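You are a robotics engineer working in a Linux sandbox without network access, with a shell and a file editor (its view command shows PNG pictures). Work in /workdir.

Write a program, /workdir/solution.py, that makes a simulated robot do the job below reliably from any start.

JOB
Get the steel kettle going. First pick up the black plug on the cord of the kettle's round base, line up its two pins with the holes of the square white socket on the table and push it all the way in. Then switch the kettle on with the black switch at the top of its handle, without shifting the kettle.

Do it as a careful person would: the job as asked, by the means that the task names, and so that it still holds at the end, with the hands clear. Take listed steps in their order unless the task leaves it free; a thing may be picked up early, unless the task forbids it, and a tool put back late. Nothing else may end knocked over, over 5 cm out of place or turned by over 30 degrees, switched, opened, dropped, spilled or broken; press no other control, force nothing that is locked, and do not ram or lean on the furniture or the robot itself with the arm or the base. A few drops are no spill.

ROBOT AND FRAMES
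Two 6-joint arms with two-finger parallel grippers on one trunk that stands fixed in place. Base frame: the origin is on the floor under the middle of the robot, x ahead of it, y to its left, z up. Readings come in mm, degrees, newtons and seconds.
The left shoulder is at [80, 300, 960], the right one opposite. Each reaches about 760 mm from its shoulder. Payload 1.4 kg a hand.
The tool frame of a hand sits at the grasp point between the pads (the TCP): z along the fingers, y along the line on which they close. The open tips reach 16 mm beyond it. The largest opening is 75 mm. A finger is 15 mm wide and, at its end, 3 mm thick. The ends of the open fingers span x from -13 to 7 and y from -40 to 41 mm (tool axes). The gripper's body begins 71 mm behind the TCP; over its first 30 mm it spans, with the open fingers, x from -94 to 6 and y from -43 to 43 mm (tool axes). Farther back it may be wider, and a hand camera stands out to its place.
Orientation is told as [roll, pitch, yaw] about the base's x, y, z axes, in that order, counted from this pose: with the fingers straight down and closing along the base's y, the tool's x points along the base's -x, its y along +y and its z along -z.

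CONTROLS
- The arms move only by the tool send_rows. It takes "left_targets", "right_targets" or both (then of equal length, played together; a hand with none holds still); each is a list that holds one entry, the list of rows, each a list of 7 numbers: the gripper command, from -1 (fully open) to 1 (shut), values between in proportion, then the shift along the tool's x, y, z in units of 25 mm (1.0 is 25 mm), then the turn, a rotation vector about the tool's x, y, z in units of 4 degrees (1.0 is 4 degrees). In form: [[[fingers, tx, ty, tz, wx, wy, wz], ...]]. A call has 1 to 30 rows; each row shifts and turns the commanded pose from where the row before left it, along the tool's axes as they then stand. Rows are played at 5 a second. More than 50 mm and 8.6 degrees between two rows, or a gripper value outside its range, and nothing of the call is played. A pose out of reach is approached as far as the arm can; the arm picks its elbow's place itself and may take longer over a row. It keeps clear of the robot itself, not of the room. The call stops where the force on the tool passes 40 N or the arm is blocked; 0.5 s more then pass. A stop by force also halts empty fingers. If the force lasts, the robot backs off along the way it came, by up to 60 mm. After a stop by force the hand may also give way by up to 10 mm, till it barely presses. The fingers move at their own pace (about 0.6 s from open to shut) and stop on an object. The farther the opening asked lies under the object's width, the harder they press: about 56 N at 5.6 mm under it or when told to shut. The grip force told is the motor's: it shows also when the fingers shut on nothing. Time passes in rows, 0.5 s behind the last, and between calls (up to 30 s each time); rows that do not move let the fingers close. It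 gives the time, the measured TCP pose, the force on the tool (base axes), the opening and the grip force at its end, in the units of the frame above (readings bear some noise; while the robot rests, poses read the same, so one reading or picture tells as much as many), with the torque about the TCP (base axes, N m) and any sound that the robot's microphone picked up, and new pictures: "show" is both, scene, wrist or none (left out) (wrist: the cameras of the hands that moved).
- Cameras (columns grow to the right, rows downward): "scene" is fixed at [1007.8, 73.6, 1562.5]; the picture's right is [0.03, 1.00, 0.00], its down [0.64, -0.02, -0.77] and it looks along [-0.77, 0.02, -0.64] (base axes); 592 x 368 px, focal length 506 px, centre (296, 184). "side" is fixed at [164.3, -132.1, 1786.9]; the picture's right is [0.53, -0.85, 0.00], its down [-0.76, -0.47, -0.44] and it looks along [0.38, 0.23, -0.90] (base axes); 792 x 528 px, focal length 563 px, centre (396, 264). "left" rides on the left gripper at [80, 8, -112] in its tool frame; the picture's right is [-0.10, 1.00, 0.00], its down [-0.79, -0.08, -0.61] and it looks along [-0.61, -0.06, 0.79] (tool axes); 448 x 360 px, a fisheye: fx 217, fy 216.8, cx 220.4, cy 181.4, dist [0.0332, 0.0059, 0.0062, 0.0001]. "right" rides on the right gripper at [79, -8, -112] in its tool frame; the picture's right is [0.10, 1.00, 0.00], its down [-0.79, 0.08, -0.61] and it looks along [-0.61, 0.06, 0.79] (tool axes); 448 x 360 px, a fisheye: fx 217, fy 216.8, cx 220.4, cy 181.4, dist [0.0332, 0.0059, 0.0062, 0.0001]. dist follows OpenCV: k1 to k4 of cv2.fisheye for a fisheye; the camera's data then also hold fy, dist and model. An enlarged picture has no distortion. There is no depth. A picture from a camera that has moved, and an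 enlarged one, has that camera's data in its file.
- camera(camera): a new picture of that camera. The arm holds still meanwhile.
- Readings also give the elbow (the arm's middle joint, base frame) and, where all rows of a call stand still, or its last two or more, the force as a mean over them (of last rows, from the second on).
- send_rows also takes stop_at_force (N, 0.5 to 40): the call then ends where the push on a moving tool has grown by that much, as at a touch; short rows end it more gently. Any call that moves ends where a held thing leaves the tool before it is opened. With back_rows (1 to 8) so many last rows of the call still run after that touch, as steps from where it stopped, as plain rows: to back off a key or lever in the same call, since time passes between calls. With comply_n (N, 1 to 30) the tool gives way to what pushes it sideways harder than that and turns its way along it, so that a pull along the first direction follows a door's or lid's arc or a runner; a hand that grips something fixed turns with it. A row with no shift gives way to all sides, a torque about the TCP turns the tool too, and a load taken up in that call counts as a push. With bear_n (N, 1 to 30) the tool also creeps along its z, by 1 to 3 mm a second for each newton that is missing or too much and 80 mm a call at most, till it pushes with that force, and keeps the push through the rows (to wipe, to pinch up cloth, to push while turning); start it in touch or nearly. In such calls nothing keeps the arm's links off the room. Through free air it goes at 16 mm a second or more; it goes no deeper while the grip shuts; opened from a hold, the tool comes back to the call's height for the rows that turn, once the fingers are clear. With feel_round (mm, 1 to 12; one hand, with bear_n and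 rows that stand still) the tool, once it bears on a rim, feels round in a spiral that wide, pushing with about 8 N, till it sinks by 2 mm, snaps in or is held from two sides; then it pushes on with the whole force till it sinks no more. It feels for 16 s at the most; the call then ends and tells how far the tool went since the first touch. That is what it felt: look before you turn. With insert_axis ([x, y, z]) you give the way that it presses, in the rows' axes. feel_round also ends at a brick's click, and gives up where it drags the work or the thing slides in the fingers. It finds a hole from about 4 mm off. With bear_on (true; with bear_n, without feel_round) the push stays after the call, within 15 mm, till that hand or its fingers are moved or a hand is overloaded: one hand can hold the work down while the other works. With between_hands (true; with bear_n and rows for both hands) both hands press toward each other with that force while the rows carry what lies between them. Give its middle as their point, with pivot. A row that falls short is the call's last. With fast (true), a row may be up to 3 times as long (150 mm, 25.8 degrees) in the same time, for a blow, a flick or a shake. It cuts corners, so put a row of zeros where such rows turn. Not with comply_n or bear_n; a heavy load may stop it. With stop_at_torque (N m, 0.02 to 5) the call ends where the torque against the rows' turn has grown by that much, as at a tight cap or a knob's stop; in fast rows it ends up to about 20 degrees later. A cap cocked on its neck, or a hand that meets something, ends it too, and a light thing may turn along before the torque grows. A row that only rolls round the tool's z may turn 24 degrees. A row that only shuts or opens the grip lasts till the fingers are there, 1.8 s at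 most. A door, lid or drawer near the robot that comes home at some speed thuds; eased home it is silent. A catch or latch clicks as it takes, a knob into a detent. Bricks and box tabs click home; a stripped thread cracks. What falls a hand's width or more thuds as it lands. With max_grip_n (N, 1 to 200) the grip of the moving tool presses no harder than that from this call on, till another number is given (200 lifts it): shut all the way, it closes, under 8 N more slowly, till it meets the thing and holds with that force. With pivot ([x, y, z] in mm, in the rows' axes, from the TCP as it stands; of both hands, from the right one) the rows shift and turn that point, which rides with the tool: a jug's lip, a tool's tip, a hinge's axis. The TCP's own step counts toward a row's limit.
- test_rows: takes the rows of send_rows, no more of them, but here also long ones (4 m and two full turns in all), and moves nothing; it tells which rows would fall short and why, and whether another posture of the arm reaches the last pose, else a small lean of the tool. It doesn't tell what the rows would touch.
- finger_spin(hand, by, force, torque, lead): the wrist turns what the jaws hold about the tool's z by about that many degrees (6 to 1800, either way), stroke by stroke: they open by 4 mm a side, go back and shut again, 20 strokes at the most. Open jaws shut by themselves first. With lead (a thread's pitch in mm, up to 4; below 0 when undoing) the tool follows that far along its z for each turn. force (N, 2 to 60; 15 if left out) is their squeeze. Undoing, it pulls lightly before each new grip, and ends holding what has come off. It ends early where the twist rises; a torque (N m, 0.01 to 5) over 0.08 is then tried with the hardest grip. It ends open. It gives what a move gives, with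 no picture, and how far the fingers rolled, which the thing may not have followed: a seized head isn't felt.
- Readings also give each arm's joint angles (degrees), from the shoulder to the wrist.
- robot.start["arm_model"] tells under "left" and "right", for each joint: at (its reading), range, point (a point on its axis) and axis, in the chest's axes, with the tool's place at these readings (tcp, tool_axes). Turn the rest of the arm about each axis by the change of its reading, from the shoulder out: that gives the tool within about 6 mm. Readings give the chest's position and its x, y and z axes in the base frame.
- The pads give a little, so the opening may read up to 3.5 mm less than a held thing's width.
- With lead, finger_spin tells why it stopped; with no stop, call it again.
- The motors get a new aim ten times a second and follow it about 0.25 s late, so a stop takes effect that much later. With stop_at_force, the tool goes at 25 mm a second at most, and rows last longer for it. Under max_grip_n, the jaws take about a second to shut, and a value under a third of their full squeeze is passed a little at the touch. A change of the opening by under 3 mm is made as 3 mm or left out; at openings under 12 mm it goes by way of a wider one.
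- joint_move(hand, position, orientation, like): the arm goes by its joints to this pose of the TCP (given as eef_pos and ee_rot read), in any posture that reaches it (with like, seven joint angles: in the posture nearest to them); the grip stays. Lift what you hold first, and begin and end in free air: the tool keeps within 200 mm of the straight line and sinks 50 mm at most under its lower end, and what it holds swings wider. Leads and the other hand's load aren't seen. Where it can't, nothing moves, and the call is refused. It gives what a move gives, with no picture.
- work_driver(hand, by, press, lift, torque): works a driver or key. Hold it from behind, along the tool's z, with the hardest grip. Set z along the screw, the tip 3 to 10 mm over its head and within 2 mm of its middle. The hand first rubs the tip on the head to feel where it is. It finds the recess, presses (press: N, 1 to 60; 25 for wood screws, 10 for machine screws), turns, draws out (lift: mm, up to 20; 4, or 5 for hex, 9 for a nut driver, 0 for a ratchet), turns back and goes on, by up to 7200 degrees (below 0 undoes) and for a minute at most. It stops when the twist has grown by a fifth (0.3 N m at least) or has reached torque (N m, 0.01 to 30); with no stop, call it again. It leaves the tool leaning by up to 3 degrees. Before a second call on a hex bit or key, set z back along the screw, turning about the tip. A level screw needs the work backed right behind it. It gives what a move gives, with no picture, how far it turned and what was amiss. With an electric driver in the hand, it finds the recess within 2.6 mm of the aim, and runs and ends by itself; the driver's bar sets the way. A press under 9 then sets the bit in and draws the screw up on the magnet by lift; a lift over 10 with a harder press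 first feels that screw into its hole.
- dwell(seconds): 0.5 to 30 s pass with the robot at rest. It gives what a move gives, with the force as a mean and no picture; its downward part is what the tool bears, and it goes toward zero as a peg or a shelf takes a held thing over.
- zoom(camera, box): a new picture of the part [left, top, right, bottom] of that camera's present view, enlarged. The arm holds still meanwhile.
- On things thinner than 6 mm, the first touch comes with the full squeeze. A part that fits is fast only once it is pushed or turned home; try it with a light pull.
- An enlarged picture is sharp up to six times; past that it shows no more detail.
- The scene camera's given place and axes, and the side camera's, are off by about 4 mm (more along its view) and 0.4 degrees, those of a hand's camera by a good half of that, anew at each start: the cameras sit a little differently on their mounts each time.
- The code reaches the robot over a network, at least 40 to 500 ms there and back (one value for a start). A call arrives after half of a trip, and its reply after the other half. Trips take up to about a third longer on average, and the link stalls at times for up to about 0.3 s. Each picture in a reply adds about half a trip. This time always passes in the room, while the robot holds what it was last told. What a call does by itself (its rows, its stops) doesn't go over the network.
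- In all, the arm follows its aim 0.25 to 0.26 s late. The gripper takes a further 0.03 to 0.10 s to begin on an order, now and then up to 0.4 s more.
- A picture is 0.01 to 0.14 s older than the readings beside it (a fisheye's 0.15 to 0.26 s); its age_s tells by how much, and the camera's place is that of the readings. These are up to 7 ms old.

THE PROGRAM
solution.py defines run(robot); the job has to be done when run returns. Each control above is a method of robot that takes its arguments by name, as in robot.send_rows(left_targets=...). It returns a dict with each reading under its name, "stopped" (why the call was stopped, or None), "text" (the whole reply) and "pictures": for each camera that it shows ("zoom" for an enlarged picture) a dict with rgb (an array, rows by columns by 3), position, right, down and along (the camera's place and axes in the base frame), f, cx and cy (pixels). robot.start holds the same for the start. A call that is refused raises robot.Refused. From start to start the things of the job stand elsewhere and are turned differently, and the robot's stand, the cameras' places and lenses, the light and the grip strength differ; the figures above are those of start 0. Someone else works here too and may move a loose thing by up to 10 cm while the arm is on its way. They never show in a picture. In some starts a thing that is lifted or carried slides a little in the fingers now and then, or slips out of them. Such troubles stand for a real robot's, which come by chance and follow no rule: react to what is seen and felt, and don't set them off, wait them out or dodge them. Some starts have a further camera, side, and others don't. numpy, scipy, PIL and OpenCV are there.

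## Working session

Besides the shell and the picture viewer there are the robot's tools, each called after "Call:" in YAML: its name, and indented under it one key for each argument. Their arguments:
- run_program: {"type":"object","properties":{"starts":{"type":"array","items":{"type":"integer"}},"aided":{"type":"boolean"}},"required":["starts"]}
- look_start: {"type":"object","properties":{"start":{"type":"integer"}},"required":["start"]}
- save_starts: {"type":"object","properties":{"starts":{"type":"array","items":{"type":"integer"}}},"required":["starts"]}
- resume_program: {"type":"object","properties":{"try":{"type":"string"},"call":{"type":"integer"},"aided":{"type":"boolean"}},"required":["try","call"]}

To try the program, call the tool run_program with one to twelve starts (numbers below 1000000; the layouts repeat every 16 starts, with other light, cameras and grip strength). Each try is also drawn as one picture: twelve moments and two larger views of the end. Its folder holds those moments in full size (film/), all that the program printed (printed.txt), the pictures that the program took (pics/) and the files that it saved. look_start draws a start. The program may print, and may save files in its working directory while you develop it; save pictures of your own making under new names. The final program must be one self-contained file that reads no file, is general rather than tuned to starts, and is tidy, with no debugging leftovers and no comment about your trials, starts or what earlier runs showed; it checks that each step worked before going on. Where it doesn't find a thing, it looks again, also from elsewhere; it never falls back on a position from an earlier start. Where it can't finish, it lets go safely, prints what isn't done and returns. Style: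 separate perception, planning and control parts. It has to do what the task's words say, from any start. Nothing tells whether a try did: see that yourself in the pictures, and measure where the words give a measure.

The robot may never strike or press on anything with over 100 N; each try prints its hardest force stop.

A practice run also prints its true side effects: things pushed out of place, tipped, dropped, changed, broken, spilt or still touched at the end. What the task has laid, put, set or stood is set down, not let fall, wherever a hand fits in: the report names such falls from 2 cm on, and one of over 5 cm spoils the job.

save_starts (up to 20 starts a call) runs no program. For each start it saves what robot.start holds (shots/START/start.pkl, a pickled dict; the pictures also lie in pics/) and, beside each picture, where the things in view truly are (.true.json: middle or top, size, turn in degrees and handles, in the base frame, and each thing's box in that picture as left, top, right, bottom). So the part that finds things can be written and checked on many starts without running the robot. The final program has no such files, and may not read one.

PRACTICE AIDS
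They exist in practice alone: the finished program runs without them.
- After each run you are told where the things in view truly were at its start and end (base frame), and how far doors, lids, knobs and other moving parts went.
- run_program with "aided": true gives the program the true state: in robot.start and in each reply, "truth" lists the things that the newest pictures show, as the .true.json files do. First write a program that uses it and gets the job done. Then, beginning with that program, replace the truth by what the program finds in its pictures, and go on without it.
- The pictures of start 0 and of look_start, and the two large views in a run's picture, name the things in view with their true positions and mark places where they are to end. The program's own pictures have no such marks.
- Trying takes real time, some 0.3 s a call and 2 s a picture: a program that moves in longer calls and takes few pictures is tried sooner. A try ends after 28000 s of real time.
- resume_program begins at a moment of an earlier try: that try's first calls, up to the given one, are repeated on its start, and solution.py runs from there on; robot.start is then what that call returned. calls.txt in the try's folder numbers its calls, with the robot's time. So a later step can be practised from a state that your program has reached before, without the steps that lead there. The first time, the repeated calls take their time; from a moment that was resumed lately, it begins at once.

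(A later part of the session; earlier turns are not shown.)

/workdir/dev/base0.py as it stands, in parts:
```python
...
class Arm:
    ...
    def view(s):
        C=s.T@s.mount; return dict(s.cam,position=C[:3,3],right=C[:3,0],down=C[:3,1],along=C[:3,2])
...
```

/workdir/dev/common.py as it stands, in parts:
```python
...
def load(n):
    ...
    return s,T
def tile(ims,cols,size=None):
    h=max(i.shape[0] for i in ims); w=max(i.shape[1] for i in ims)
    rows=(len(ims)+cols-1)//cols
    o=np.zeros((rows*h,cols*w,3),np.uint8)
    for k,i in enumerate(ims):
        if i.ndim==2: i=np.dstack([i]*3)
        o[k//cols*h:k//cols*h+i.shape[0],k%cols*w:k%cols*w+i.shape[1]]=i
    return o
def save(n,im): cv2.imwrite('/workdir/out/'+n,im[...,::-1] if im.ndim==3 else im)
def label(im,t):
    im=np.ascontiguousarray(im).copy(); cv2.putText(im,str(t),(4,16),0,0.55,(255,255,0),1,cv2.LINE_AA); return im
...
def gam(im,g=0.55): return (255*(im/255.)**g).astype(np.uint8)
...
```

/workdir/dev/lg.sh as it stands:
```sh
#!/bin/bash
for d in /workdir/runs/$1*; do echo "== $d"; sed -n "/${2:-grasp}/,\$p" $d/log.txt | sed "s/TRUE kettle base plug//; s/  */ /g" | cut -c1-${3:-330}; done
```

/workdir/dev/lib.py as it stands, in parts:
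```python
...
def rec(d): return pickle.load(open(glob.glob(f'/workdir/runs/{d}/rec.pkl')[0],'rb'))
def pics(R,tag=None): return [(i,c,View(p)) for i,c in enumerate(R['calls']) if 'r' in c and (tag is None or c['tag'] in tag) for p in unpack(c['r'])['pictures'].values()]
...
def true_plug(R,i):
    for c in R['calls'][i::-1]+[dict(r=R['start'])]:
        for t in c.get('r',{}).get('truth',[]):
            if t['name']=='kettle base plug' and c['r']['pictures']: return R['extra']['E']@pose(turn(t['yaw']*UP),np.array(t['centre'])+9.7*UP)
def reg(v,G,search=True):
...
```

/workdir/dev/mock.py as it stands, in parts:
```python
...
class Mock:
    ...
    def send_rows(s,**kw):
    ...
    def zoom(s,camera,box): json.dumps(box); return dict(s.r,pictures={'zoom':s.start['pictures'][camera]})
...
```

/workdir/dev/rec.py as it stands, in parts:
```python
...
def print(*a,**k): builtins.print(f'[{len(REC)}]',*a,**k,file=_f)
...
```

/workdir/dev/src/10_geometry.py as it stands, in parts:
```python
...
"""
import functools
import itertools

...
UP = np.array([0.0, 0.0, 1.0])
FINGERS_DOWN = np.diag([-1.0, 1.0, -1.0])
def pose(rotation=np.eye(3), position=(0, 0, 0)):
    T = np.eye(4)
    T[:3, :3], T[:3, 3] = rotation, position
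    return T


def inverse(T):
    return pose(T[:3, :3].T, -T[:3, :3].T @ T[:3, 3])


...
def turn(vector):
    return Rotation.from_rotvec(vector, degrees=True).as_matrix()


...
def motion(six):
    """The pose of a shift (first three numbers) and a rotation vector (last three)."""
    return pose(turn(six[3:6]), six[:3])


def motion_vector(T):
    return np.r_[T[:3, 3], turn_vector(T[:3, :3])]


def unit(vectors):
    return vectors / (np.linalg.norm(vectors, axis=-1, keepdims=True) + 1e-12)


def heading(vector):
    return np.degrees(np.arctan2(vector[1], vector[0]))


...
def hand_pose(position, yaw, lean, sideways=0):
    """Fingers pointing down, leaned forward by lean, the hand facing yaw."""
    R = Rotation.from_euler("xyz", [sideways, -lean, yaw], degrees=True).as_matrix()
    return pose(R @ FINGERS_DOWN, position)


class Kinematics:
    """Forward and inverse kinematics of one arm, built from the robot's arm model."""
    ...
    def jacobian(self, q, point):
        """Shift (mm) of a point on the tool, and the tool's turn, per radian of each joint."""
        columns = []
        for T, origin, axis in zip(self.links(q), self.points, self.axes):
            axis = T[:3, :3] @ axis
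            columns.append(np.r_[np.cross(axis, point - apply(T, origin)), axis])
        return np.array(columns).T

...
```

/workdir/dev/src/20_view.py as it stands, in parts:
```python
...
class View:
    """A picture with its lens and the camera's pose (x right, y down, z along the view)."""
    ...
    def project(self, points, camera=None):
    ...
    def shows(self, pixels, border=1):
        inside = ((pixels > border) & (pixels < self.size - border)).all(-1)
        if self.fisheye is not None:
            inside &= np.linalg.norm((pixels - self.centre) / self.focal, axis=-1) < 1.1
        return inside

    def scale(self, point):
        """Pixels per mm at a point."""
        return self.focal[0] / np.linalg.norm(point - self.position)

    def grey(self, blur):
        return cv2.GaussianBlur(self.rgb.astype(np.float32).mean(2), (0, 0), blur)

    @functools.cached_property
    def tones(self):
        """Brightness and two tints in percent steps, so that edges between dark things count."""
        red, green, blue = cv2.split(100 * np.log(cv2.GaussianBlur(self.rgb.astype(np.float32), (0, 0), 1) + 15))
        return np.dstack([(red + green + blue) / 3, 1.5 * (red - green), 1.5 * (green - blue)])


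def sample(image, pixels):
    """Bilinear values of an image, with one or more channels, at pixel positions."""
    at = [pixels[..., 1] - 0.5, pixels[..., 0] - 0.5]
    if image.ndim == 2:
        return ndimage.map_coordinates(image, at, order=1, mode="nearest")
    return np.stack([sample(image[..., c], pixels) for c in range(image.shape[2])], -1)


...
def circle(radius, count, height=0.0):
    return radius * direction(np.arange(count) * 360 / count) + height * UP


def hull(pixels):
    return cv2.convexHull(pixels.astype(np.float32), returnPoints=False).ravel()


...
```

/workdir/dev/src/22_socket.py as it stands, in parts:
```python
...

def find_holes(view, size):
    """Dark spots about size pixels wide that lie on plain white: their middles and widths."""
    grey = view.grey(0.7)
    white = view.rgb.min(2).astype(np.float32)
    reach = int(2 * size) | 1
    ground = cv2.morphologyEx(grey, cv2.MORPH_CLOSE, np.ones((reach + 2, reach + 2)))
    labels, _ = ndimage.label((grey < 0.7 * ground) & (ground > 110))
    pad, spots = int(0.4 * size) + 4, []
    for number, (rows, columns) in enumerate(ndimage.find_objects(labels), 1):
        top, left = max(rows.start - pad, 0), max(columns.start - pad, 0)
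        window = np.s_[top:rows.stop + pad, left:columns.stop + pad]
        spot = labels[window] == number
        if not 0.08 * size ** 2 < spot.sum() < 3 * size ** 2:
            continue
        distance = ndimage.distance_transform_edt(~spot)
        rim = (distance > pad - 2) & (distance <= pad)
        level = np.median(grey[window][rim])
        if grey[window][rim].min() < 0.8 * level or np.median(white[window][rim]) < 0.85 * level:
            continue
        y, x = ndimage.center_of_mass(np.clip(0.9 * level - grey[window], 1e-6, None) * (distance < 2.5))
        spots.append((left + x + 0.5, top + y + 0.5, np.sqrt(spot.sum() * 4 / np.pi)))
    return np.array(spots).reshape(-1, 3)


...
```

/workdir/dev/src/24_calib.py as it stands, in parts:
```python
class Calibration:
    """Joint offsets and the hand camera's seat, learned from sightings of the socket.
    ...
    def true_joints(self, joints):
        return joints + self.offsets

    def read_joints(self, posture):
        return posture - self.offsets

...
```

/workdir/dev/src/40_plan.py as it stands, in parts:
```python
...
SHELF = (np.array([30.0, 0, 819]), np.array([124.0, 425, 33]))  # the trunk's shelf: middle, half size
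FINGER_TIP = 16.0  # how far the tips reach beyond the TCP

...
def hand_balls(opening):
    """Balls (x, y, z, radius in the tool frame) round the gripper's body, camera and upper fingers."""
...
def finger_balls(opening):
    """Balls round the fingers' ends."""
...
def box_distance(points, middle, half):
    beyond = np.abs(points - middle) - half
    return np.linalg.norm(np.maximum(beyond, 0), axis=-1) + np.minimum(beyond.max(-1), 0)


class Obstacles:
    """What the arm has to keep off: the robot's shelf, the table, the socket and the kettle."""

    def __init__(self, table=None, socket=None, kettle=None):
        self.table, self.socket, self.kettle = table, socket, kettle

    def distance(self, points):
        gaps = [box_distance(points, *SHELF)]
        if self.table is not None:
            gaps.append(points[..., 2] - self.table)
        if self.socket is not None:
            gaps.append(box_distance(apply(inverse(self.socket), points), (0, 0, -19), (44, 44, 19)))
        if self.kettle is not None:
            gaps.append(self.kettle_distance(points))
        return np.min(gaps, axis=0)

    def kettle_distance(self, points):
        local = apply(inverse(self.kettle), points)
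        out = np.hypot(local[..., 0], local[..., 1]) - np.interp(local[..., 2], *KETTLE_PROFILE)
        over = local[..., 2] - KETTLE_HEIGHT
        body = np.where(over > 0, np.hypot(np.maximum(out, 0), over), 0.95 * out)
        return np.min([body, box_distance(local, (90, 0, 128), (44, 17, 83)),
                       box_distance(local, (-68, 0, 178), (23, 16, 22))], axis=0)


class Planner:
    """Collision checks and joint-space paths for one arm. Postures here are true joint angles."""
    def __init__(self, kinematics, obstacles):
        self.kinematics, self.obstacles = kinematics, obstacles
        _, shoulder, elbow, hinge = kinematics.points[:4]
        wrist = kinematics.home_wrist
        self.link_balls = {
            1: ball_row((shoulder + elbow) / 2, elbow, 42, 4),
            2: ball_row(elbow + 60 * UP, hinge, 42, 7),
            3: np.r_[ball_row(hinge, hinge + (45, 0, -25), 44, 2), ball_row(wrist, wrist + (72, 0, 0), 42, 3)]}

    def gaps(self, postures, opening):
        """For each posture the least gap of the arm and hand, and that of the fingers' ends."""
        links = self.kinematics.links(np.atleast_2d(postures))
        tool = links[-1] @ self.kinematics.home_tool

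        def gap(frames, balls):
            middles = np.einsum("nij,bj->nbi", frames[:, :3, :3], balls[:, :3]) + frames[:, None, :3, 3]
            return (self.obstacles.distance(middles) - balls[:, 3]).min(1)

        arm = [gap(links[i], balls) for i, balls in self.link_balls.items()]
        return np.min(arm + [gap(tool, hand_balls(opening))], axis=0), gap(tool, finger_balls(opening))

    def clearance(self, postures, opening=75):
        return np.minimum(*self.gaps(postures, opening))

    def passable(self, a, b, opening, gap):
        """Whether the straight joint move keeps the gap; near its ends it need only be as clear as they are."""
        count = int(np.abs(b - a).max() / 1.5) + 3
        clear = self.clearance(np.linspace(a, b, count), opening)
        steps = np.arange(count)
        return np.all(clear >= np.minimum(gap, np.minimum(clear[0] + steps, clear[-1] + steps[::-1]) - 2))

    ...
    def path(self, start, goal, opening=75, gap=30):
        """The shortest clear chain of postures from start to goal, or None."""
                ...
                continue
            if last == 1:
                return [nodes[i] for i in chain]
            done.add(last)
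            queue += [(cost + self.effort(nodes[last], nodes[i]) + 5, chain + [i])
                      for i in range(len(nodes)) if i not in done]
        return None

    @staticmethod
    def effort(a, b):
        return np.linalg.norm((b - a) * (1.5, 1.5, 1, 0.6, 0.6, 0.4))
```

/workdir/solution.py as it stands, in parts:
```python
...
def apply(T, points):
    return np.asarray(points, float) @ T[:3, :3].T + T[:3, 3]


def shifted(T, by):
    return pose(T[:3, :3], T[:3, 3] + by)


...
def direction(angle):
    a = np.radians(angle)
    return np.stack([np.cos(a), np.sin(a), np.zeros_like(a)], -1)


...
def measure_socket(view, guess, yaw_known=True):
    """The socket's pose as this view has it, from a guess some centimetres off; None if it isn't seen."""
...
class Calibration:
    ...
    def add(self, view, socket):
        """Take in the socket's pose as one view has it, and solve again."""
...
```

```bash
cd /workdir/dev; python3 - <<'E'
s=open('src/20_view.py').read()
a=s.index('    @functools.cached_property'); b=s.index('def sample(')
s=s[:a]+'''    def tones(self, blur):
        """Brightness and two tints; the tints part a black thing from dark wood."""
        red, green, blue = cv2.split(cv2.GaussianBlur(self.rgb.astype(np.float32), (0, 0), blur))
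        return np.dstack([(red + green + blue) / 3 + 15, 1.5 * (red - green), 1.5 * (green - blue)])


class Edges:
    """The edges of a view, with faint ones counting nearly as much as strong ones."""

    def __init__(self, view, blur, faint=0.05):
        tones = view.tones(blur)
        down, right = np.gradient(tones, axis=(0, 1))
        steps = ((right + 1j * down) ** 2).sum(2) * 2 * np.pi * (blur / tones[..., 0]) ** 2
        strongest = ndimage.maximum_filter(np.abs(steps), int(2 * blur) | 1)
        self.view, self.field = view, (steps / (strongest + faint ** 2)).astype(np.complex64)

    def support(self, pixels, normals):
        """Near 1 where an edge has the given normal, near -1 where one runs across, else 0."""
        column, row = np.moveaxis(np.clip(pixels, 0, self.view.size - 1).astype(int), -1, 0)
        return (self.field[row, column] * (normals[..., 0] - 1j * normals[..., 1]) ** 2).real * self.view.shows(pixels)


'''+s[b:]
s=s.replace('''def hull(pixels):''','''def level_grid(half, step):
    """A square of level shifts round the origin."""
    marks = np.arange(-(half // step), half // step + 1) * float(step)
    return np.array([(x, y, 0) for x in marks for y in marks])


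def best_apart(points, scores, spacing, count):
    """The indices of the highest scores whose points lie at least spacing apart."""
    scores, chosen = scores.astype(float), []
    while len(chosen) < count and np.isfinite(scores).any():
        chosen.append(scores.argmax())
        scores[np.linalg.norm(points - points[chosen[-1]], axis=1) < spacing] = -np.inf
    return chosen


def hull(pixels):''')
open('src/20_view.py','w').write(s)
s=open('src/10_geometry.py').read().replace('import functools\n',''); open('src/10_geometry.py','w').write(s)

s=open('src/22_socket.py').read()
s=s.replace('''def find_holes(''','''def white_patches(view, places):
    """Those of the places where the view shows a white patch of about the socket's size, best first."""
    white = cv2.GaussianBlur(view.rgb.min(2).astype(np.float32), (0, 0), 1)
    places = places[view.shows(view.project(places), 8)]
    inner, outer = (sample(white, view.project(places[:, None] + circle(r, 16))) for r in (24, 85))
    scores = np.percentile(inner, 15, axis=1) - np.percentile(outer, 40, axis=1)
    return [places[i] for i in best_apart(places, scores, 70, 4) if scores[i] > 50]


def find_holes(''')
open('src/22_socket.py','w').write(s)

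s=open('src/40_plan.py').read()
s=s.replace('''    @staticmethod
    def effort''','''    def viewpoint(self, mount, point, distance, swing, lean, sideways=0):
        """A clear posture whose camera sees a point past the fingers, or None.

        swing turns the hand away from the arm's own direction to the point.
        """
        yaw = heading(point - self.kinematics.points[0]) + swing
        R = hand_pose(point, yaw, lean, sideways)[:3, :3]
        camera = point - distance * R @ mount[:3, :3] @ GAZE
        q = self.kinematics.joints(pose(R, camera - R @ mount[:3, 3]), JOINT_MARGIN)
        if q is None or self.clearance(q)[0] < 25:
            return None
        sight = np.linspace(point + 40 * unit(camera - point), camera, 20)
        return q if self.obstacles.distance(sight).min() > 12 else None

    @staticmethod
    def effort''').replace('''FINGER_TIP =''','''GAZE = turn([25, 0, 0]) @ UP  # a line of sight of the hand camera that passes the fingers
FINGER_TIP =''')
open('src/40_plan.py','w').write(s)
E
cat > src/60_control.py <<'E'


# ======================================================================================
# Control
# ======================================================================================

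JOINT_MARGIN = 9.0  # degrees kept from the joint limits, more than the readings can be off
JOINT_FRICTION = np.array([0.1, 0.6, 0.2, 0.2, 0.3, 0.22])  # how far a moving joint trails its aim
JOINT_STIFFNESS = np.array([80.0, 80, 80, 10, 10, 10])  # N m per radian
MOST_SAG = np.array([3.0, 3, 3, 8, 8, 3])  # an aim makes up for no more than this
ROW_UNITS = np.array([25.0, 25, 25, 4, 4, 4])
WIDE_OPEN = 75.0


class Failure(Exception):
    """A step of the job could not be done."""


class Arm:
    """One arm. Its joints hang on springs: aim is the posture, as read, that the motors are told to hold."""

    def __init__(self, robot, side):
        self.robot, self.side = robot, side
        self.kinematics = Kinematics(robot.start, side)
        self.read(robot.start)
        self.aim = self.joints.copy()
        self.sag = np.zeros(6)  # how far steady loads keep the joints from their aims
        self.way = np.zeros(6)  # the way each joint last moved, from -1 to 1
        self.grip = -1.0
        self.lens = View(robot.start["pictures"][side])
        self.read_mount = inverse(self.kinematics.tool(self.joints)) @ self.lens.pose
        self.calibration = Calibration(self.kinematics, self.read_mount)

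    def read(self, reply):
        R = Rotation.from_euler("xyz", reply[self.side + "_ee_rot"], degrees=True).as_matrix()
        solved = self.kinematics.joints(pose(R @ FINGERS_DOWN, reply[self.side + "_eef_pos"]), -5)
        coarse = np.delete(reply[self.side + "_joint angles"], 2)
        self.joints = coarse if solved is None or np.abs(solved - coarse).max() > 1 else solved
        self.opening = reply[self.side + "_opening"]
        self.force = np.array(reply[self.side + "_force"])
        self.heard = reply.get("heard", "")

    @property
    def posture(self):
        """The true joint angles, as far as they are known."""
        return self.calibration.true_joints(self.joints)

    @property
    def tool(self):
        return self.kinematics.tool(self.posture)

    # ---- Moving

    def play(self, aims):
        """Send a row for each aim, and more where a step is long. A stop by the robot is a Failure."""
        chain = [self.aim]
        for aim in np.clip(aims, self.kinematics.limits[:, 0] + 1, self.kinematics.limits[:, 1] - 1):
            step = motion_vector(inverse(self.kinematics.tool(chain[-1])) @ self.kinematics.tool(aim))
            count = int(max(np.linalg.norm(step[:3]) / 35, np.linalg.norm(step[3:]) / 6.5)) + 1
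            chain += list(np.linspace(chain[-1], aim, count + 1)[1:])
        for first in range(0, len(chain) - 1, 30):
            part = np.array(chain[first:first + 31])
            tools = self.kinematics.tool(part)
            rows = [[self.grip, *(motion_vector(inverse(a) @ b) / ROW_UNITS).tolist()] for a, b in zip(tools, tools[1:])]
            reply = self.robot.send_rows(**{self.side + "_targets": [rows]})
            self.read(reply)
            self.aim = part[-1]
            if reply["stopped"] or "out of reach" in reply["text"]:
                self.aim, self.sag, self.way = self.joints.copy(), np.zeros(6), np.zeros(6)
                raise Failure(reply["stopped"] or "a pose was out of reach")

    def follow(self, postures, speed=120, learn=1.0):
        """Go through true postures at about speed mm/s, aiming past them by the sag and the friction.

        learn is the share of the remaining miss that is then put down to sag.
        """
        corners = self.calibration.read_joints(np.array([self.posture, *postures]))
        dense = np.concatenate([np.linspace(a, b, 25) for a, b in zip(corners, corners[1:])])
        tools = self.kinematics.tool(dense)
        turns = Rotation.from_matrix(tools[:, :3, :3])
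        steps = np.maximum(np.linalg.norm(np.diff(tools[:, :3, 3], axis=0), axis=1),
                           5 * np.degrees((turns[:-1].inv() * turns[1:]).magnitude()))
        run = np.r_[0, np.cumsum(steps + 1e-9)]
        count = int(np.ceil(run[-1] / (speed / 5))) + 2
        pace = np.minimum(1, np.minimum(np.arange(count) + 1, count - np.arange(count)) / 3)
        marks = np.r_[0, np.cumsum(pace)] / pace.sum() * run[-1]
        rows = np.array([np.interp(marks, run, joint) for joint in dense.T]).T
        aims = []
        for before, joints in zip(rows, rows[1:]):
            self.way = np.clip(self.way + (joints - before) / 0.12, -1, 1)
            aims.append(joints + self.sag + self.way * JOINT_FRICTION)
        self.play(aims)
        self.sag = np.clip(self.sag + learn * (rows[-1] - self.joints), -MOST_SAG, MOST_SAG)

    def move(self, T, speed=50, learn=1.0):
        """Go straight to a tool pose."""
        postures = straight(self.kinematics, self.tool, T)
        if postures is None:
            raise Failure("a straight move is out of reach")
        self.follow(postures, speed, learn)

    def settle(self, T, tolerance=1.0, tries=5):
        """Close in on a nearby tool pose; returns the distance that is left."""
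        for _ in range(tries):
            off = motion_vector(inverse(self.tool) @ T)
            if np.linalg.norm(off[:3]) < tolerance and np.linalg.norm(off[3:]) < tolerance:
                break
            self.move(T, 30, learn=0.5)
        return np.linalg.norm(T[:3, 3] - self.tool[:3, 3])

    def strain(self, force, point):
        """How far the aims must lie past the joints for the tool to push with a force at a point."""
        torques = self.kinematics.jacobian(self.posture, point)[:3].T @ force / 1000
        return np.degrees(torques / JOINT_STIFFNESS)

    def set_opening(self, opening):
        self.grip = 1 - 2 * opening / WIDE_OPEN
        self.play([self.aim] * 3)

    # ---- Looking

    def place(self, view):
        """Give a hand camera's view its calibrated pose."""
        solved = self.kinematics.joints(view.pose @ inverse(self.read_mount), -5)
        view.joints = self.joints if solved is None else solved
        view.pose = self.calibration.camera(view.joints)
        return view

    def picture(self):
        return self.place(View(self.robot.camera(camera=self.side)["pictures"][self.side]))

    def close_up(self, point, radius):
        """An enlarged view of a ball round a point."""
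        camera = self.calibration.camera(self.joints)
        middle = np.clip(self.lens.project(point, camera), 0, self.lens.size)
        half = max(self.lens.focal[0] * np.arctan2(radius, np.linalg.norm(point - camera[:3, 3])), 12)
        box = [int(v) for v in np.r_[np.maximum(middle - half, 0), np.minimum(middle + half + 1, self.lens.size)]]
        return self.place(View(self.robot.zoom(camera=self.side, box=box)["pictures"]["zoom"]))
E
python3 - <<'E'
s=open('/workdir/dev/src/40_plan.py').read()
s=s.replace('''class Obstacles:''','''def straight(kinematics, start, goal, margin=0.0):
    """Postures along the straight way between two tool poses, or None if it leaves the reach."""
    step = motion_vector(inverse(start) @ goal)
    count = int(max(np.linalg.norm(step[:3]) / 15, np.linalg.norm(step[3:]) / 5)) + 1
    postures = [kinematics.joints(start @ motion(step * k / count), margin) for k in range(1, count + 1)]
    return None if any(q is None for q in postures) else np.array(postures)


class Obstacles:''')
open('/workdir/dev/src/40_plan.py','w').write(s)
E
cat > t.py <<'E'
from lib import *
s,T=load(0); a=Arm(type('R',(),dict(start=s)),'left'); K=a.kinematics
for n in (0,1,2,5):
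    s,T=load(n); S=pose(turn(45*UP),np.r_[T['socket']['centre'][:2],757.2]); Kt=pose(turn(-45*UP),np.r_[T['kettle base']['centre'][:2],720]); pl=Planner(K,Obstacles(720,S,Kt))
    def show(nm,p,L):
        o=[]
        for x in L:
            q=pl.viewpoint(a.read_mount,p,*x); o.append(f"{x}:{'-' if q is None else int(K.tool(q)[2,3])}".replace(' ',''))
        print(n,nm,*o)
    show('sock',S[:3,3],[(420,0,15),(420,0,30),(470,0,40),(450,25,30),(450,-25,30),(450,0,30,20),(450,0,30,-20),(220,0,25),(220,0,45),(220,40,35),(220,-40,35),(220,0,35,25),(220,0,35,-25)])
    show('kett',Kt[:3,3]+150*UP,[(d,sw,l) for d in (280,340) for l in (5,20,35) for sw in (0,35)])
    for dy in (-130,0,130): show('tile',Kt[:3,3]+(-60,-191+dy,30),[(d,sw,l) for d in (280,340,400) for l in (-5,10,20) for sw in (0,40)])
E
python3 t.py
```

```text
0 sock (420,0,15):- (420,0,30):1008 (470,0,40):1007 (450,25,30):1030 (450,-25,30):1030 (450,0,30,20):1014 (450,0,30,-20):1012 (220,0,25):863 (220,0,45):851 (220,40,35):859 (220,-40,35):859 (220,0,35,25):850 (220,0,35,-25):852
0 kett (280,0,5):- (280,35,5):- (280,0,20):- (280,35,20):- (280,0,35):- (280,35,35):- (340,0,5):- (340,35,5):- (340,0,20):- (340,35,20):- (340,0,35):- (340,35,35):-
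0 tile (280,0,-5):- (280,40,-5):- (280,0,10):911 (280,40,10):911 (280,0,20):907 (280,40,20):907 (340,0,-5):- (340,40,-5):- (340,0,10):- (340,40,10):- (340,0,20):957 (340,40,20):957 (400,0,-5):- (400,40,-5):- (400,0,10):- (400,40,10):- (400,0,20):1008 (400,40,20):1008
0 tile (280,0,-5):- (280,40,-5):- (280,0,10):911 (280,40,10):911 (280,0,20):907 (280,40,20):907 (340,0,-5):- (340,40,-5):- (340,0,10):966 (340,40,10):966 (340,0,20):957 (340,40,20):957 (400,0,-5):- (400,40,-5):- (400,0,10):1022 (400,40,10):- (400,0,20):1008 (400,40,20):1008
0 tile (280,0,-5):- (280,40,-5):- (280,0,10):- (280,40,10):- (280,0,20):- (280,40,20):907 (340,0,-5):- (340,40,-5):- (340,0,10):966 (340,40,10):966 (340,0,20):957 (340,40,20):957 (400,0,-5):- (400,40,-5):- (400,0,10):1022 (400,40,10):- (400,0,20):1008 (400,40,20):1008
1 sock (420,0,15):- (420,0,30):1008 (470,0,40):1007 (450,25,30):1030 (450,-25,30):1030 (450,0,30,20):1014 (450,0,30,-20):1012 (220,0,25):863 (220,0,45):851 (220,40,35):859 (220,-40,35):859 (220,0,35,25):850 (220,0,35,-25):852
1 kett (280,0,5):- (280,35,5):- (280,0,20):- (280,35,20):- (280,0,35):- (280,35,35):- (340,0,5):- (340,35,5):- (340,0,20):- (340,35,20):- (340,0,35):- (340,35,35):-
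1 tile (280,0,-5):- (280,40,-5):908 (280,0,10):911 (280,40,10):911 (280,0,20):907 (280,40,20):907 (340,0,-5):- (340,40,-5):- (340,0,10):966 (340,40,10):966 (340,0,20):957 (340,40,20):957 (400,0,-5):- (400,40,-5):- (400,0,10):1022 (400,40,10):- (400,0,20):1008 (400,40,20):1008
1 tile (280,0,-5):908 (280,40,-5):- (280,0,10):911 (280,40,10):911 (280,0,20):907 (280,40,20):907 (340,0,-5):- (340,40,-5):- (340,0,10):966 (340,40,10):966 (340,0,20):957 (340,40,20):957 (400,0,-5):- (400,40,-5):- (400,0,10):1022 (400,40,10):- (400,0,20):1008 (400,40,20):1008
1 tile (280,0,-5):- (280,40,-5):- (280,0,10):- (280,40,10):- (280,0,20):- (280,40,20):907 (340,0,-5):- (340,40,-5):- (340,0,10):966 (340,40,10):966 (340,0,20):957 (340,40,20):957 (400,0,-5):- (400,40,-5):- (400,0,10):1022 (400,40,10):- (400,0,20):1008 (400,40,20):1008
2 sock (420,0,15):- (420,0,30):1008 (470,0,40):1007 (450,25,30):1030 (450,-25,30):1030 (450,0,30,20):1014 (450,0,30,-20):1012 (220,0,25):863 (220,0,45):851 (220,40,35):859 (220,-40,35):859 (220,0,35,25):850 (220,0,35,-25):852
2 kett (280,0,5):- (280,35,5):- (280,0,20):- (280,35,20):- (280,0,35):- (280,35,35):- (340,0,5):- (340,35,5):- (340,0,20):- (340,35,20):- (340,0,35):- (340,35,35):-
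2 tile (280,0,-5):- (280,40,-5):- (280,0,10):911 (280,40,10):911 (280,0,20):907 (280,40,20):907 (340,0,-5):- (340,40,-5):- (340,0,10):966 (340,40,10):966 (340,0,20):957 (340,40,20):957 (400,0,-5):- (400,40,-5):- (400,0,10):1022 (400,40,10):- (400,0,20):1008 (400,40,20):1008
2 tile (280,0,-5):908 (280,40,-5):- (280,0,10):911 (280,40,10):911 (280,0,20):907 (280,40,20):907 (340,0,-5):- (340,40,-5):- (340,0,10):966 (340,40,10):966 (340,0,20):957 (340,40,20):957 (400,0,-5):- (400,40,-5):- (400,0,10):1022 (400,40,10):- (400,0,20):1008 (400,40,20):1008
2 tile (280,0,-5):- (280,40,-5):- (280,0,10):- (280,40,10):- (280,0,20):- (280,40,20):907 (340,0,-5):- (340,40,-5):- (340,0,10):966 (340,40,10):966 (340,0,20):957 (340,40,20):957 (400,0,-5):- (400,40,-5):- (400,0,10):1022 (400,40,10):- (400,0,20):1008 (400,40,20):1008
5 sock (420,0,15):- (420,0,30):1008 (470,0,40):1007 (450,25,30):1030 (450,-25,30):1030 (450,0,30,20):1014 (450,0,30,-20):1012 (220,0,25):- (220,0,45):851 (220,40,35):859 (220,-40,35):859 (220,0,35,25):850 (220,0,35,-25):852
5 kett (280,0,5):- (280,35,5):- (280,0,20):- (280,35,20):- (280,0,35):- (280,35,35):- (340,0,5):- (340,35,5):- (340,0,20):- (340,35,20):- (340,0,35):- (340,35,35):-
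5 tile (280,0,-5):- (280,40,-5):- (280,0,10):911 (280,40,10):911 (280,0,20):907 (280,40,20):907 (340,0,-5):- (340,40,-5):- (340,0,10):- (340,40,10):- (340,0,20):957 (340,40,20):957 (400,0,-5):- (400,40,-5):- (400,0,10):- (400,40,10):- (400,0,20):1008 (400,40,20):1008
5 tile (280,0,-5):- (280,40,-5):- (280,0,10):911 (280,40,10):911 (280,0,20):907 (280,40,20):907 (340,0,-5):- (340,40,-5):- (340,0,10):966 (340,40,10):966 (340,0,20):957 (340,40,20):957 (400,0,-5):- (400,40,-5):- (400,0,10):- (400,40,10):- (400,0,20):1008 (400,40,20):1008
5 tile (280,0,-5):- (280,40,-5):- (280,0,10):- (280,40,10):- (280,0,20):- (280,40,20):907 (340,0,-5):- (340,40,-5):- (340,0,10):966 (340,40,10):966 (340,0,20):957 (340,40,20):957 (400,0,-5):- (400,40,-5):- (400,0,10):1022 (400,40,10):- (400,0,20):1008 (400,40,20):1008
```

```bash
cd /workdir/dev; python3 - <<'E'
s=open('src/40_plan.py').read()
a=s.index('class Obstacles:'); b=s.index('        if self.socket is not None:')
s=s[:a]+'''class Obstacles:
    """What the arm has to keep off: the trunk's shelf, the idle hand, the socket and the kettle."""

    def __init__(self, idle_hand):
        self.boxes = [SHELF, (np.array(idle_hand) + (-10, 0, 190), np.array([110.0, 85, 210]))]
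        self.socket = self.kettle = None

    def distance(self, points):
        gaps = [box_distance(points, *box) for box in self.boxes]
'''+s[b:]
s=s.replace('''        self.kinematics, self.obstacles = kinematics, obstacles
''','''        self.kinematics, self.obstacles = kinematics, obstacles
        self.floor = -np.inf  # free moves stay above this height, clear of things that aren't modelled
''')
a=s.index('    def gaps('); b=s.index('    def passable(')
s=s[:a]+'''    def gaps(self, postures, opening, floor):
        """For each posture the least gap of the arm and hand, and that of the fingers' ends."""
        links = self.kinematics.links(np.atleast_2d(postures))
        tool = links[-1] @ self.kinematics.home_tool

        def gap(frames, balls):
            middles = np.einsum("nij,bj->nbi", frames[:, :3, :3], balls[:, :3]) + frames[:, None, :3, 3]
            return (np.minimum(self.obstacles.distance(middles), middles[..., 2] - floor) - balls[:, 3]).min(1)

        arm = [gap(links[i], balls) for i, balls in self.link_balls.items()]
        return np.min(arm + [gap(tool, hand_balls(opening))], axis=0), gap(tool, finger_balls(opening))

    def clearance(self, postures, opening=75):
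        return np.minimum(*self.gaps(postures, opening, self.floor))

'''+s[b:]
open('src/40_plan.py','w').write(s)
E
cat > e6.py <<'E'

def run(robot):
    truth={t['name']:t for t in robot.start['truth']}
    arm=Arm(robot,'left'); K=arm.kinematics; cal=arm.calibration
    obs=Obstacles(robot.start['right_eef_pos']); pl=Planner(K,obs)
    def go(q):
        p=None if q is None else pl.path(arm.posture,q)
        if p is None: print('no path',q); return False
        arm.follow(p[1:],150); return True
    def see(p,*a): return go(pl.viewpoint(cal.mount,p,*a))
    T=arm.tool
    arm.move(shifted(T,22*UP),40); arm.move(hand_pose(T[:3,3]+70*UP,0,12),60); arm.move(hand_pose(np.r_[T[:2,3],1020],0,25),100)
    pl.floor=965
    TAG[0]='survey'; places=level_grid(700,10)+(80,150,760); places=places[(places[:,0]>170)&(np.linalg.norm((places-K.points[0])[:,:2],axis=1)<720)]
    for a in (0,-35,-65,35,70):
        if not go(K.joints(hand_pose(K.points[0]*(1,1,0)+290*direction(a)+1030*UP,a,30))): continue
        v=arm.picture()
        if cal.socket is None:
          for p in white_patches(v,places):
            z=arm.close_up(p,100); M=measure_socket(z,pose(position=p),False); print('cand',p,M is not None)
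            if M is not None: cal.add(z,M); break
        if cal.socket is not None and a: break
    def calib(L):
        TAG[0]='calib'
        for x in L:
            G=cal.socket
            if see(G[:3,3],*x):
                v=arm.close_up(G[:3,3]-10*UP,85); M=measure_socket(v,G)
                if M is None: print('no socket',x); continue
                cal.add(v,M)
    calib([(440,0,30),(470,0,40),(450,25,30),(450,-25,30),(460,0,30,20),(460,0,30,-20)])
    S0=pose(turn(45*UP),np.r_[truth['socket']['centre'][:2],757.2])
    def EE():
        S=cal.socket if cal.socket[0,0]>0 else cal.socket@pose(turn(180*UP)); return S@inverse(S0)
    E=EE(); print('high',cal.offsets,motion_vector(inverse(S0)@E@S0)); EXTRA['high']=dict(E=E,offsets=cal.offsets,mount=cal.mount)
    K0=pose(turn(-45*UP),np.r_[S0[:2,3]+(-28.3,381.8),720]); obs.kettle=E@K0; obs.socket=cal.socket; pl.floor=cal.socket[2,3]+38
    TAG[0]='kettle'; top=apply(obs.kettle,210*UP)
    for x in ((260,0,25),(260,-35,28),(260,35,28)):
        if see(top,*x): arm.picture(); arm.close_up(top,135)
    calib([(220,0,30),(220,0,45),(220,40,35),(220,-40,35),(220,0,35,25),(220,0,35,-25)])
    E=EE(); print('low',cal.offsets,motion_vector(inverse(S0)@E@S0)); obs.kettle=E@K0; obs.socket=cal.socket
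    EXTRA.update(E=E,offsets=cal.offsets,mount=cal.mount,sightings=cal.sightings,S=E@S0,K=E@K0)
    TAG[0]='tile'
    for dx,dy in ((0,-140),(0,0),(0,140),(-140,140),(-140,0),(140,0)):
        p=obs.kettle[:3,3]+(-60+dx,-191+dy,31)
        for x in ((330,0,10),(330,0,20),(330,40,15),(400,0,20),(400,40,20),(400,0,30)):
            q=pl.viewpoint(cal.mount,p,*x)
            if q is not None and go(q): arm.close_up(p,125); EXTRA.setdefault('tiles',[]).append(p); break
    TAG[0]='plug'
    t={t['name']:t for t in robot.camera(camera='side')['truth']}.get('kettle base plug',truth['kettle base plug']); p=apply(E,t['centre'])+10*UP
    for sw in (0,45,-45):
        for x in ((220,sw,15),(240,sw,25),(300,sw,15),(380,sw,20)):
            q=pl.viewpoint(cal.mount,p,*x)
            if q is not None and go(q): arm.close_up(p,60); break
    print('sag',arm.sag)
E
sed -i "s/^def tile(/def tile(/" common.py; cat src/[1-6]*.py e6.py rec.py > ../solution.py; python3 mock.py 7 2>&1 | tail -3
```

```text
    if see(G[:3,3],*x):
           ~^^^^^^
TypeError: 'NoneType' object is not subscriptable
```

Call:
run_program:
  starts: [33,38]
  aided: true

```text
start 33: the program ran to its end; ended at 93 s after 58 calls; force stops 0; side effects: none; picture: runs/012_start33/film.png
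truly, at the start (base frame, mm): kettle base plug middle [284.0, 132.0, 741.0], turned -74.0 degrees; socket middle [431.0, -7.0, 746.0], turned -135.0 degrees; kettle switch middle [473.0, 305.0, 922.0], turned to -0.0 degrees (shut 0.0, open 12.0); steel kettle middle [419.0, 359.0, 831.0], turned -45.0 degrees; kettle lid middle [405.0, 374.0, 923.0], turned to -0.0 degrees (shut 0.0, open 85.0); small blue stapler arm middle [598.0, 308.0, 741.0], turned to -0.0 degrees (shut 0.0, open 13.0); small blue stapler middle [598.0, 308.0, 730.0], turned -100.0 degrees; kettle base middle [403.0, 375.0, 733.0], turned -135.0 degrees; sugar box lid middle [562.0, 117.0, 786.0], turned -127.0 degrees; black mesh pen cup middle [675.0, 230.0, 769.0], turned -135.0 degrees; sugar box middle [562.0, 117.0, 754.0], turned -127.0 degrees; kettle base cord middle [331.0, 175.0, 730.0]; small pink-lidded box lid middle [700.0, 403.0, 761.0], turned -163.0 degrees; small pink-lidded box middle [700.0, 403.0, 741.0], turned -163.0 degrees; small purple bottle middle [463.0, 541.0, 755.0], turned -135.0 degrees; teaspoon middle [218.0, 320.0, 727.0], turned -129.0 degrees
truly, at the end (base frame, mm): kettle base plug middle [284.0, 132.0, 741.0], turned -74.0 degrees; socket middle [431.0, -7.0, 746.0], turned -135.0 degrees; kettle switch middle [473.0, 305.0, 922.0], turned to -0.0 degrees (shut 0.0, open 12.0); kettle base cord middle [331.0, 175.0, 730.0]; sponge middle [166.0, 194.0, 736.0]; teaspoon middle [218.0, 320.0, 727.0], turned -129.0 degrees; steel kettle middle [419.0, 359.0, 831.0], turned -45.0 degrees; kettle lid middle [405.0, 374.0, 923.0], turned to -0.0 degrees (shut 0.0, open 85.0); sugar box lid middle [562.0, 117.0, 786.0], turned -127.0 degrees; sugar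 box middle [562.0, 117.0, 754.0], turned -127.0 degrees; kettle base middle [403.0, 375.0, 733.0], turned -135.0 degrees; small blue stapler arm middle [598.0, 308.0, 741.0], turned to -0.0 degrees (shut 0.0, open 13.0); small blue stapler middle [598.0, 308.0, 730.0], turned -100.0 degrees; black mesh pen cup middle [675.0, 230.0, 769.0], turned -135.0 degrees
truly, parts that move: kettle switch turns from 0 (shut) to 12 (open) degrees: -0 at the start, -0 to -0 on the way, -0 at the end; kettle lid turns from 0 (shut) to 85 (open) degrees: -0 at the start, -0 to -0 on the way, -0 at the end; small blue stapler arm turns from 0 (shut) to 13 (open) degrees: -0 at the start, -0 to -0 on the way, -0 at the end

start 38: the program ran to its end; ended at 81 s after 58 calls; force stops 0; side effects: none; picture: runs/012_start38/film.png
truly, at the start (base frame, mm): kettle base plug middle [425.0, -21.0, 741.0], turned 83.0 degrees; socket middle [502.0, -78.0, 746.0], turned -135.0 degrees; kettle switch middle [543.0, 235.0, 922.0], turned to -0.0 degrees (shut 0.0, open 12.0); kettle lid middle [476.0, 303.0, 923.0], turned to -0.0 degrees (shut 0.0, open 85.0); teaspoon middle [288.0, 249.0, 727.0], turned -129.0 degrees; steel kettle middle [489.0, 289.0, 831.0], turned -45.0 degrees; kettle base middle [474.0, 304.0, 733.0], turned -135.0 degrees; sponge middle [237.0, 124.0, 736.0]; small purple bottle cap middle [534.0, 470.0, 786.0], turned -135.0 degrees; kettle base cord middle [475.0, 98.0, 731.0]; small purple bottle middle [534.0, 470.0, 755.0], turned -135.0 degrees; small blue stapler arm middle [668.0, 237.0, 741.0], turned to -0.0 degrees (shut 0.0, open 13.0); small blue stapler middle [668.0, 237.0, 730.0], turned -100.0 degrees; sugar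 box lid middle [633.0, 46.0, 786.0], turned -127.0 degrees; sugar box middle [633.0, 46.0, 754.0], turned -127.0 degrees
truly, at the end (base frame, mm): kettle base plug middle [425.0, -21.0, 741.0], turned 83.0 degrees; socket middle [502.0, -78.0, 746.0], turned -135.0 degrees; kettle switch middle [543.0, 235.0, 922.0], turned to -0.0 degrees (shut 0.0, open 12.0); kettle base cord middle [475.0, 98.0, 731.0]; sugar box lid middle [633.0, 46.0, 786.0], turned -127.0 degrees; sugar box middle [633.0, 46.0, 754.0], turned -127.0 degrees; sponge middle [237.0, 124.0, 736.0]; teaspoon middle [288.0, 249.0, 727.0], turned -129.0 degrees; steel kettle middle [489.0, 289.0, 831.0], turned -45.0 degrees; kettle lid middle [476.0, 303.0, 923.0], turned to -0.0 degrees (shut 0.0, open 85.0); kettle base middle [474.0, 304.0, 733.0], turned -135.0 degrees; small blue stapler arm middle [668.0, 237.0, 741.0], turned to -0.0 degrees (shut 0.0, open 13.0); small blue stapler middle [668.0, 237.0, 730.0], turned -100.0 degrees; black mesh pen cup middle [746.0, 159.0, 769.0], turned -135.0 degrees
truly, parts that move: kettle switch turns from 0 (shut) to 12 (open) degrees: -0 at the start, -0 to -0 on the way, -0 at the end; kettle lid turns from 0 (shut) to 85 (open) degrees: -0 at the start, -0 to -0 on the way, -0 at the end; small blue stapler arm turns from 0 (shut) to 13 (open) degrees: -0 at the start, -0 to -0 on the way, -0 at the end
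```

```bash
cd /workdir/dev; ./lg.sh 012 . 200; cat > sheet.py <<'E'
import sys
from lib import *
R=rec(sys.argv[1]); tags=sys.argv[2].split(',') if len(sys.argv)>2 and sys.argv[2]!='all' else None; w=int(sys.argv[3]) if len(sys.argv)>3 else 260
P=pics(R,tags)
if len(sys.argv)>4: P=[p for p in P if int(sys.argv[4])<=p[0]<=int(sys.argv[5])]
save('a.png',tile([label(gam(cv2.resize(v.rgb,(w,int(w*v.size[1]/v.size[0])),interpolation=cv2.INTER_AREA)[:w],.75),f"{i} {c['tag']}") for i,c,v in P][:40],1600//w))
E
python3 sheet.py 012_start38 survey,kettle,tile,plug
```

```text
== /workdir/runs/012_start33
[6] cand [440. 20. 760.] True
[20] high [-0.06 0.6 -0.59 3.51 -3.32 0.32] [-18.17 0.83 3.52 0. 0. -0.91]
[41] low [-0.12 0.2 0.06 3.29 -2.95 0.2 ] [-18.57 1.66 3.53 0. 0. -0.87]
[58] sag [ 0.24 0.44 -0.29 0.07 0.22 0.03]
[58] cpu 2.0493996799999996
== /workdir/runs/012_start38
[6] cand [520. -80. 760.] True
[20] high [-0.02 -0.08 -0.21 1.69 0.25 -1.52] [-2.91 1.49 4.94 0. 0. -0.11]
[37] no path None
[39] low [ 0. -0.19 -0.15 1.72 0.41 -1.54] [-3.12 2.4 5.77 0. 0. -0.12]
[58] sag [ 0.09 -0.45 0.21 0.13 0.09 -0.23]
[58] cpu 1.7285261600000001
```

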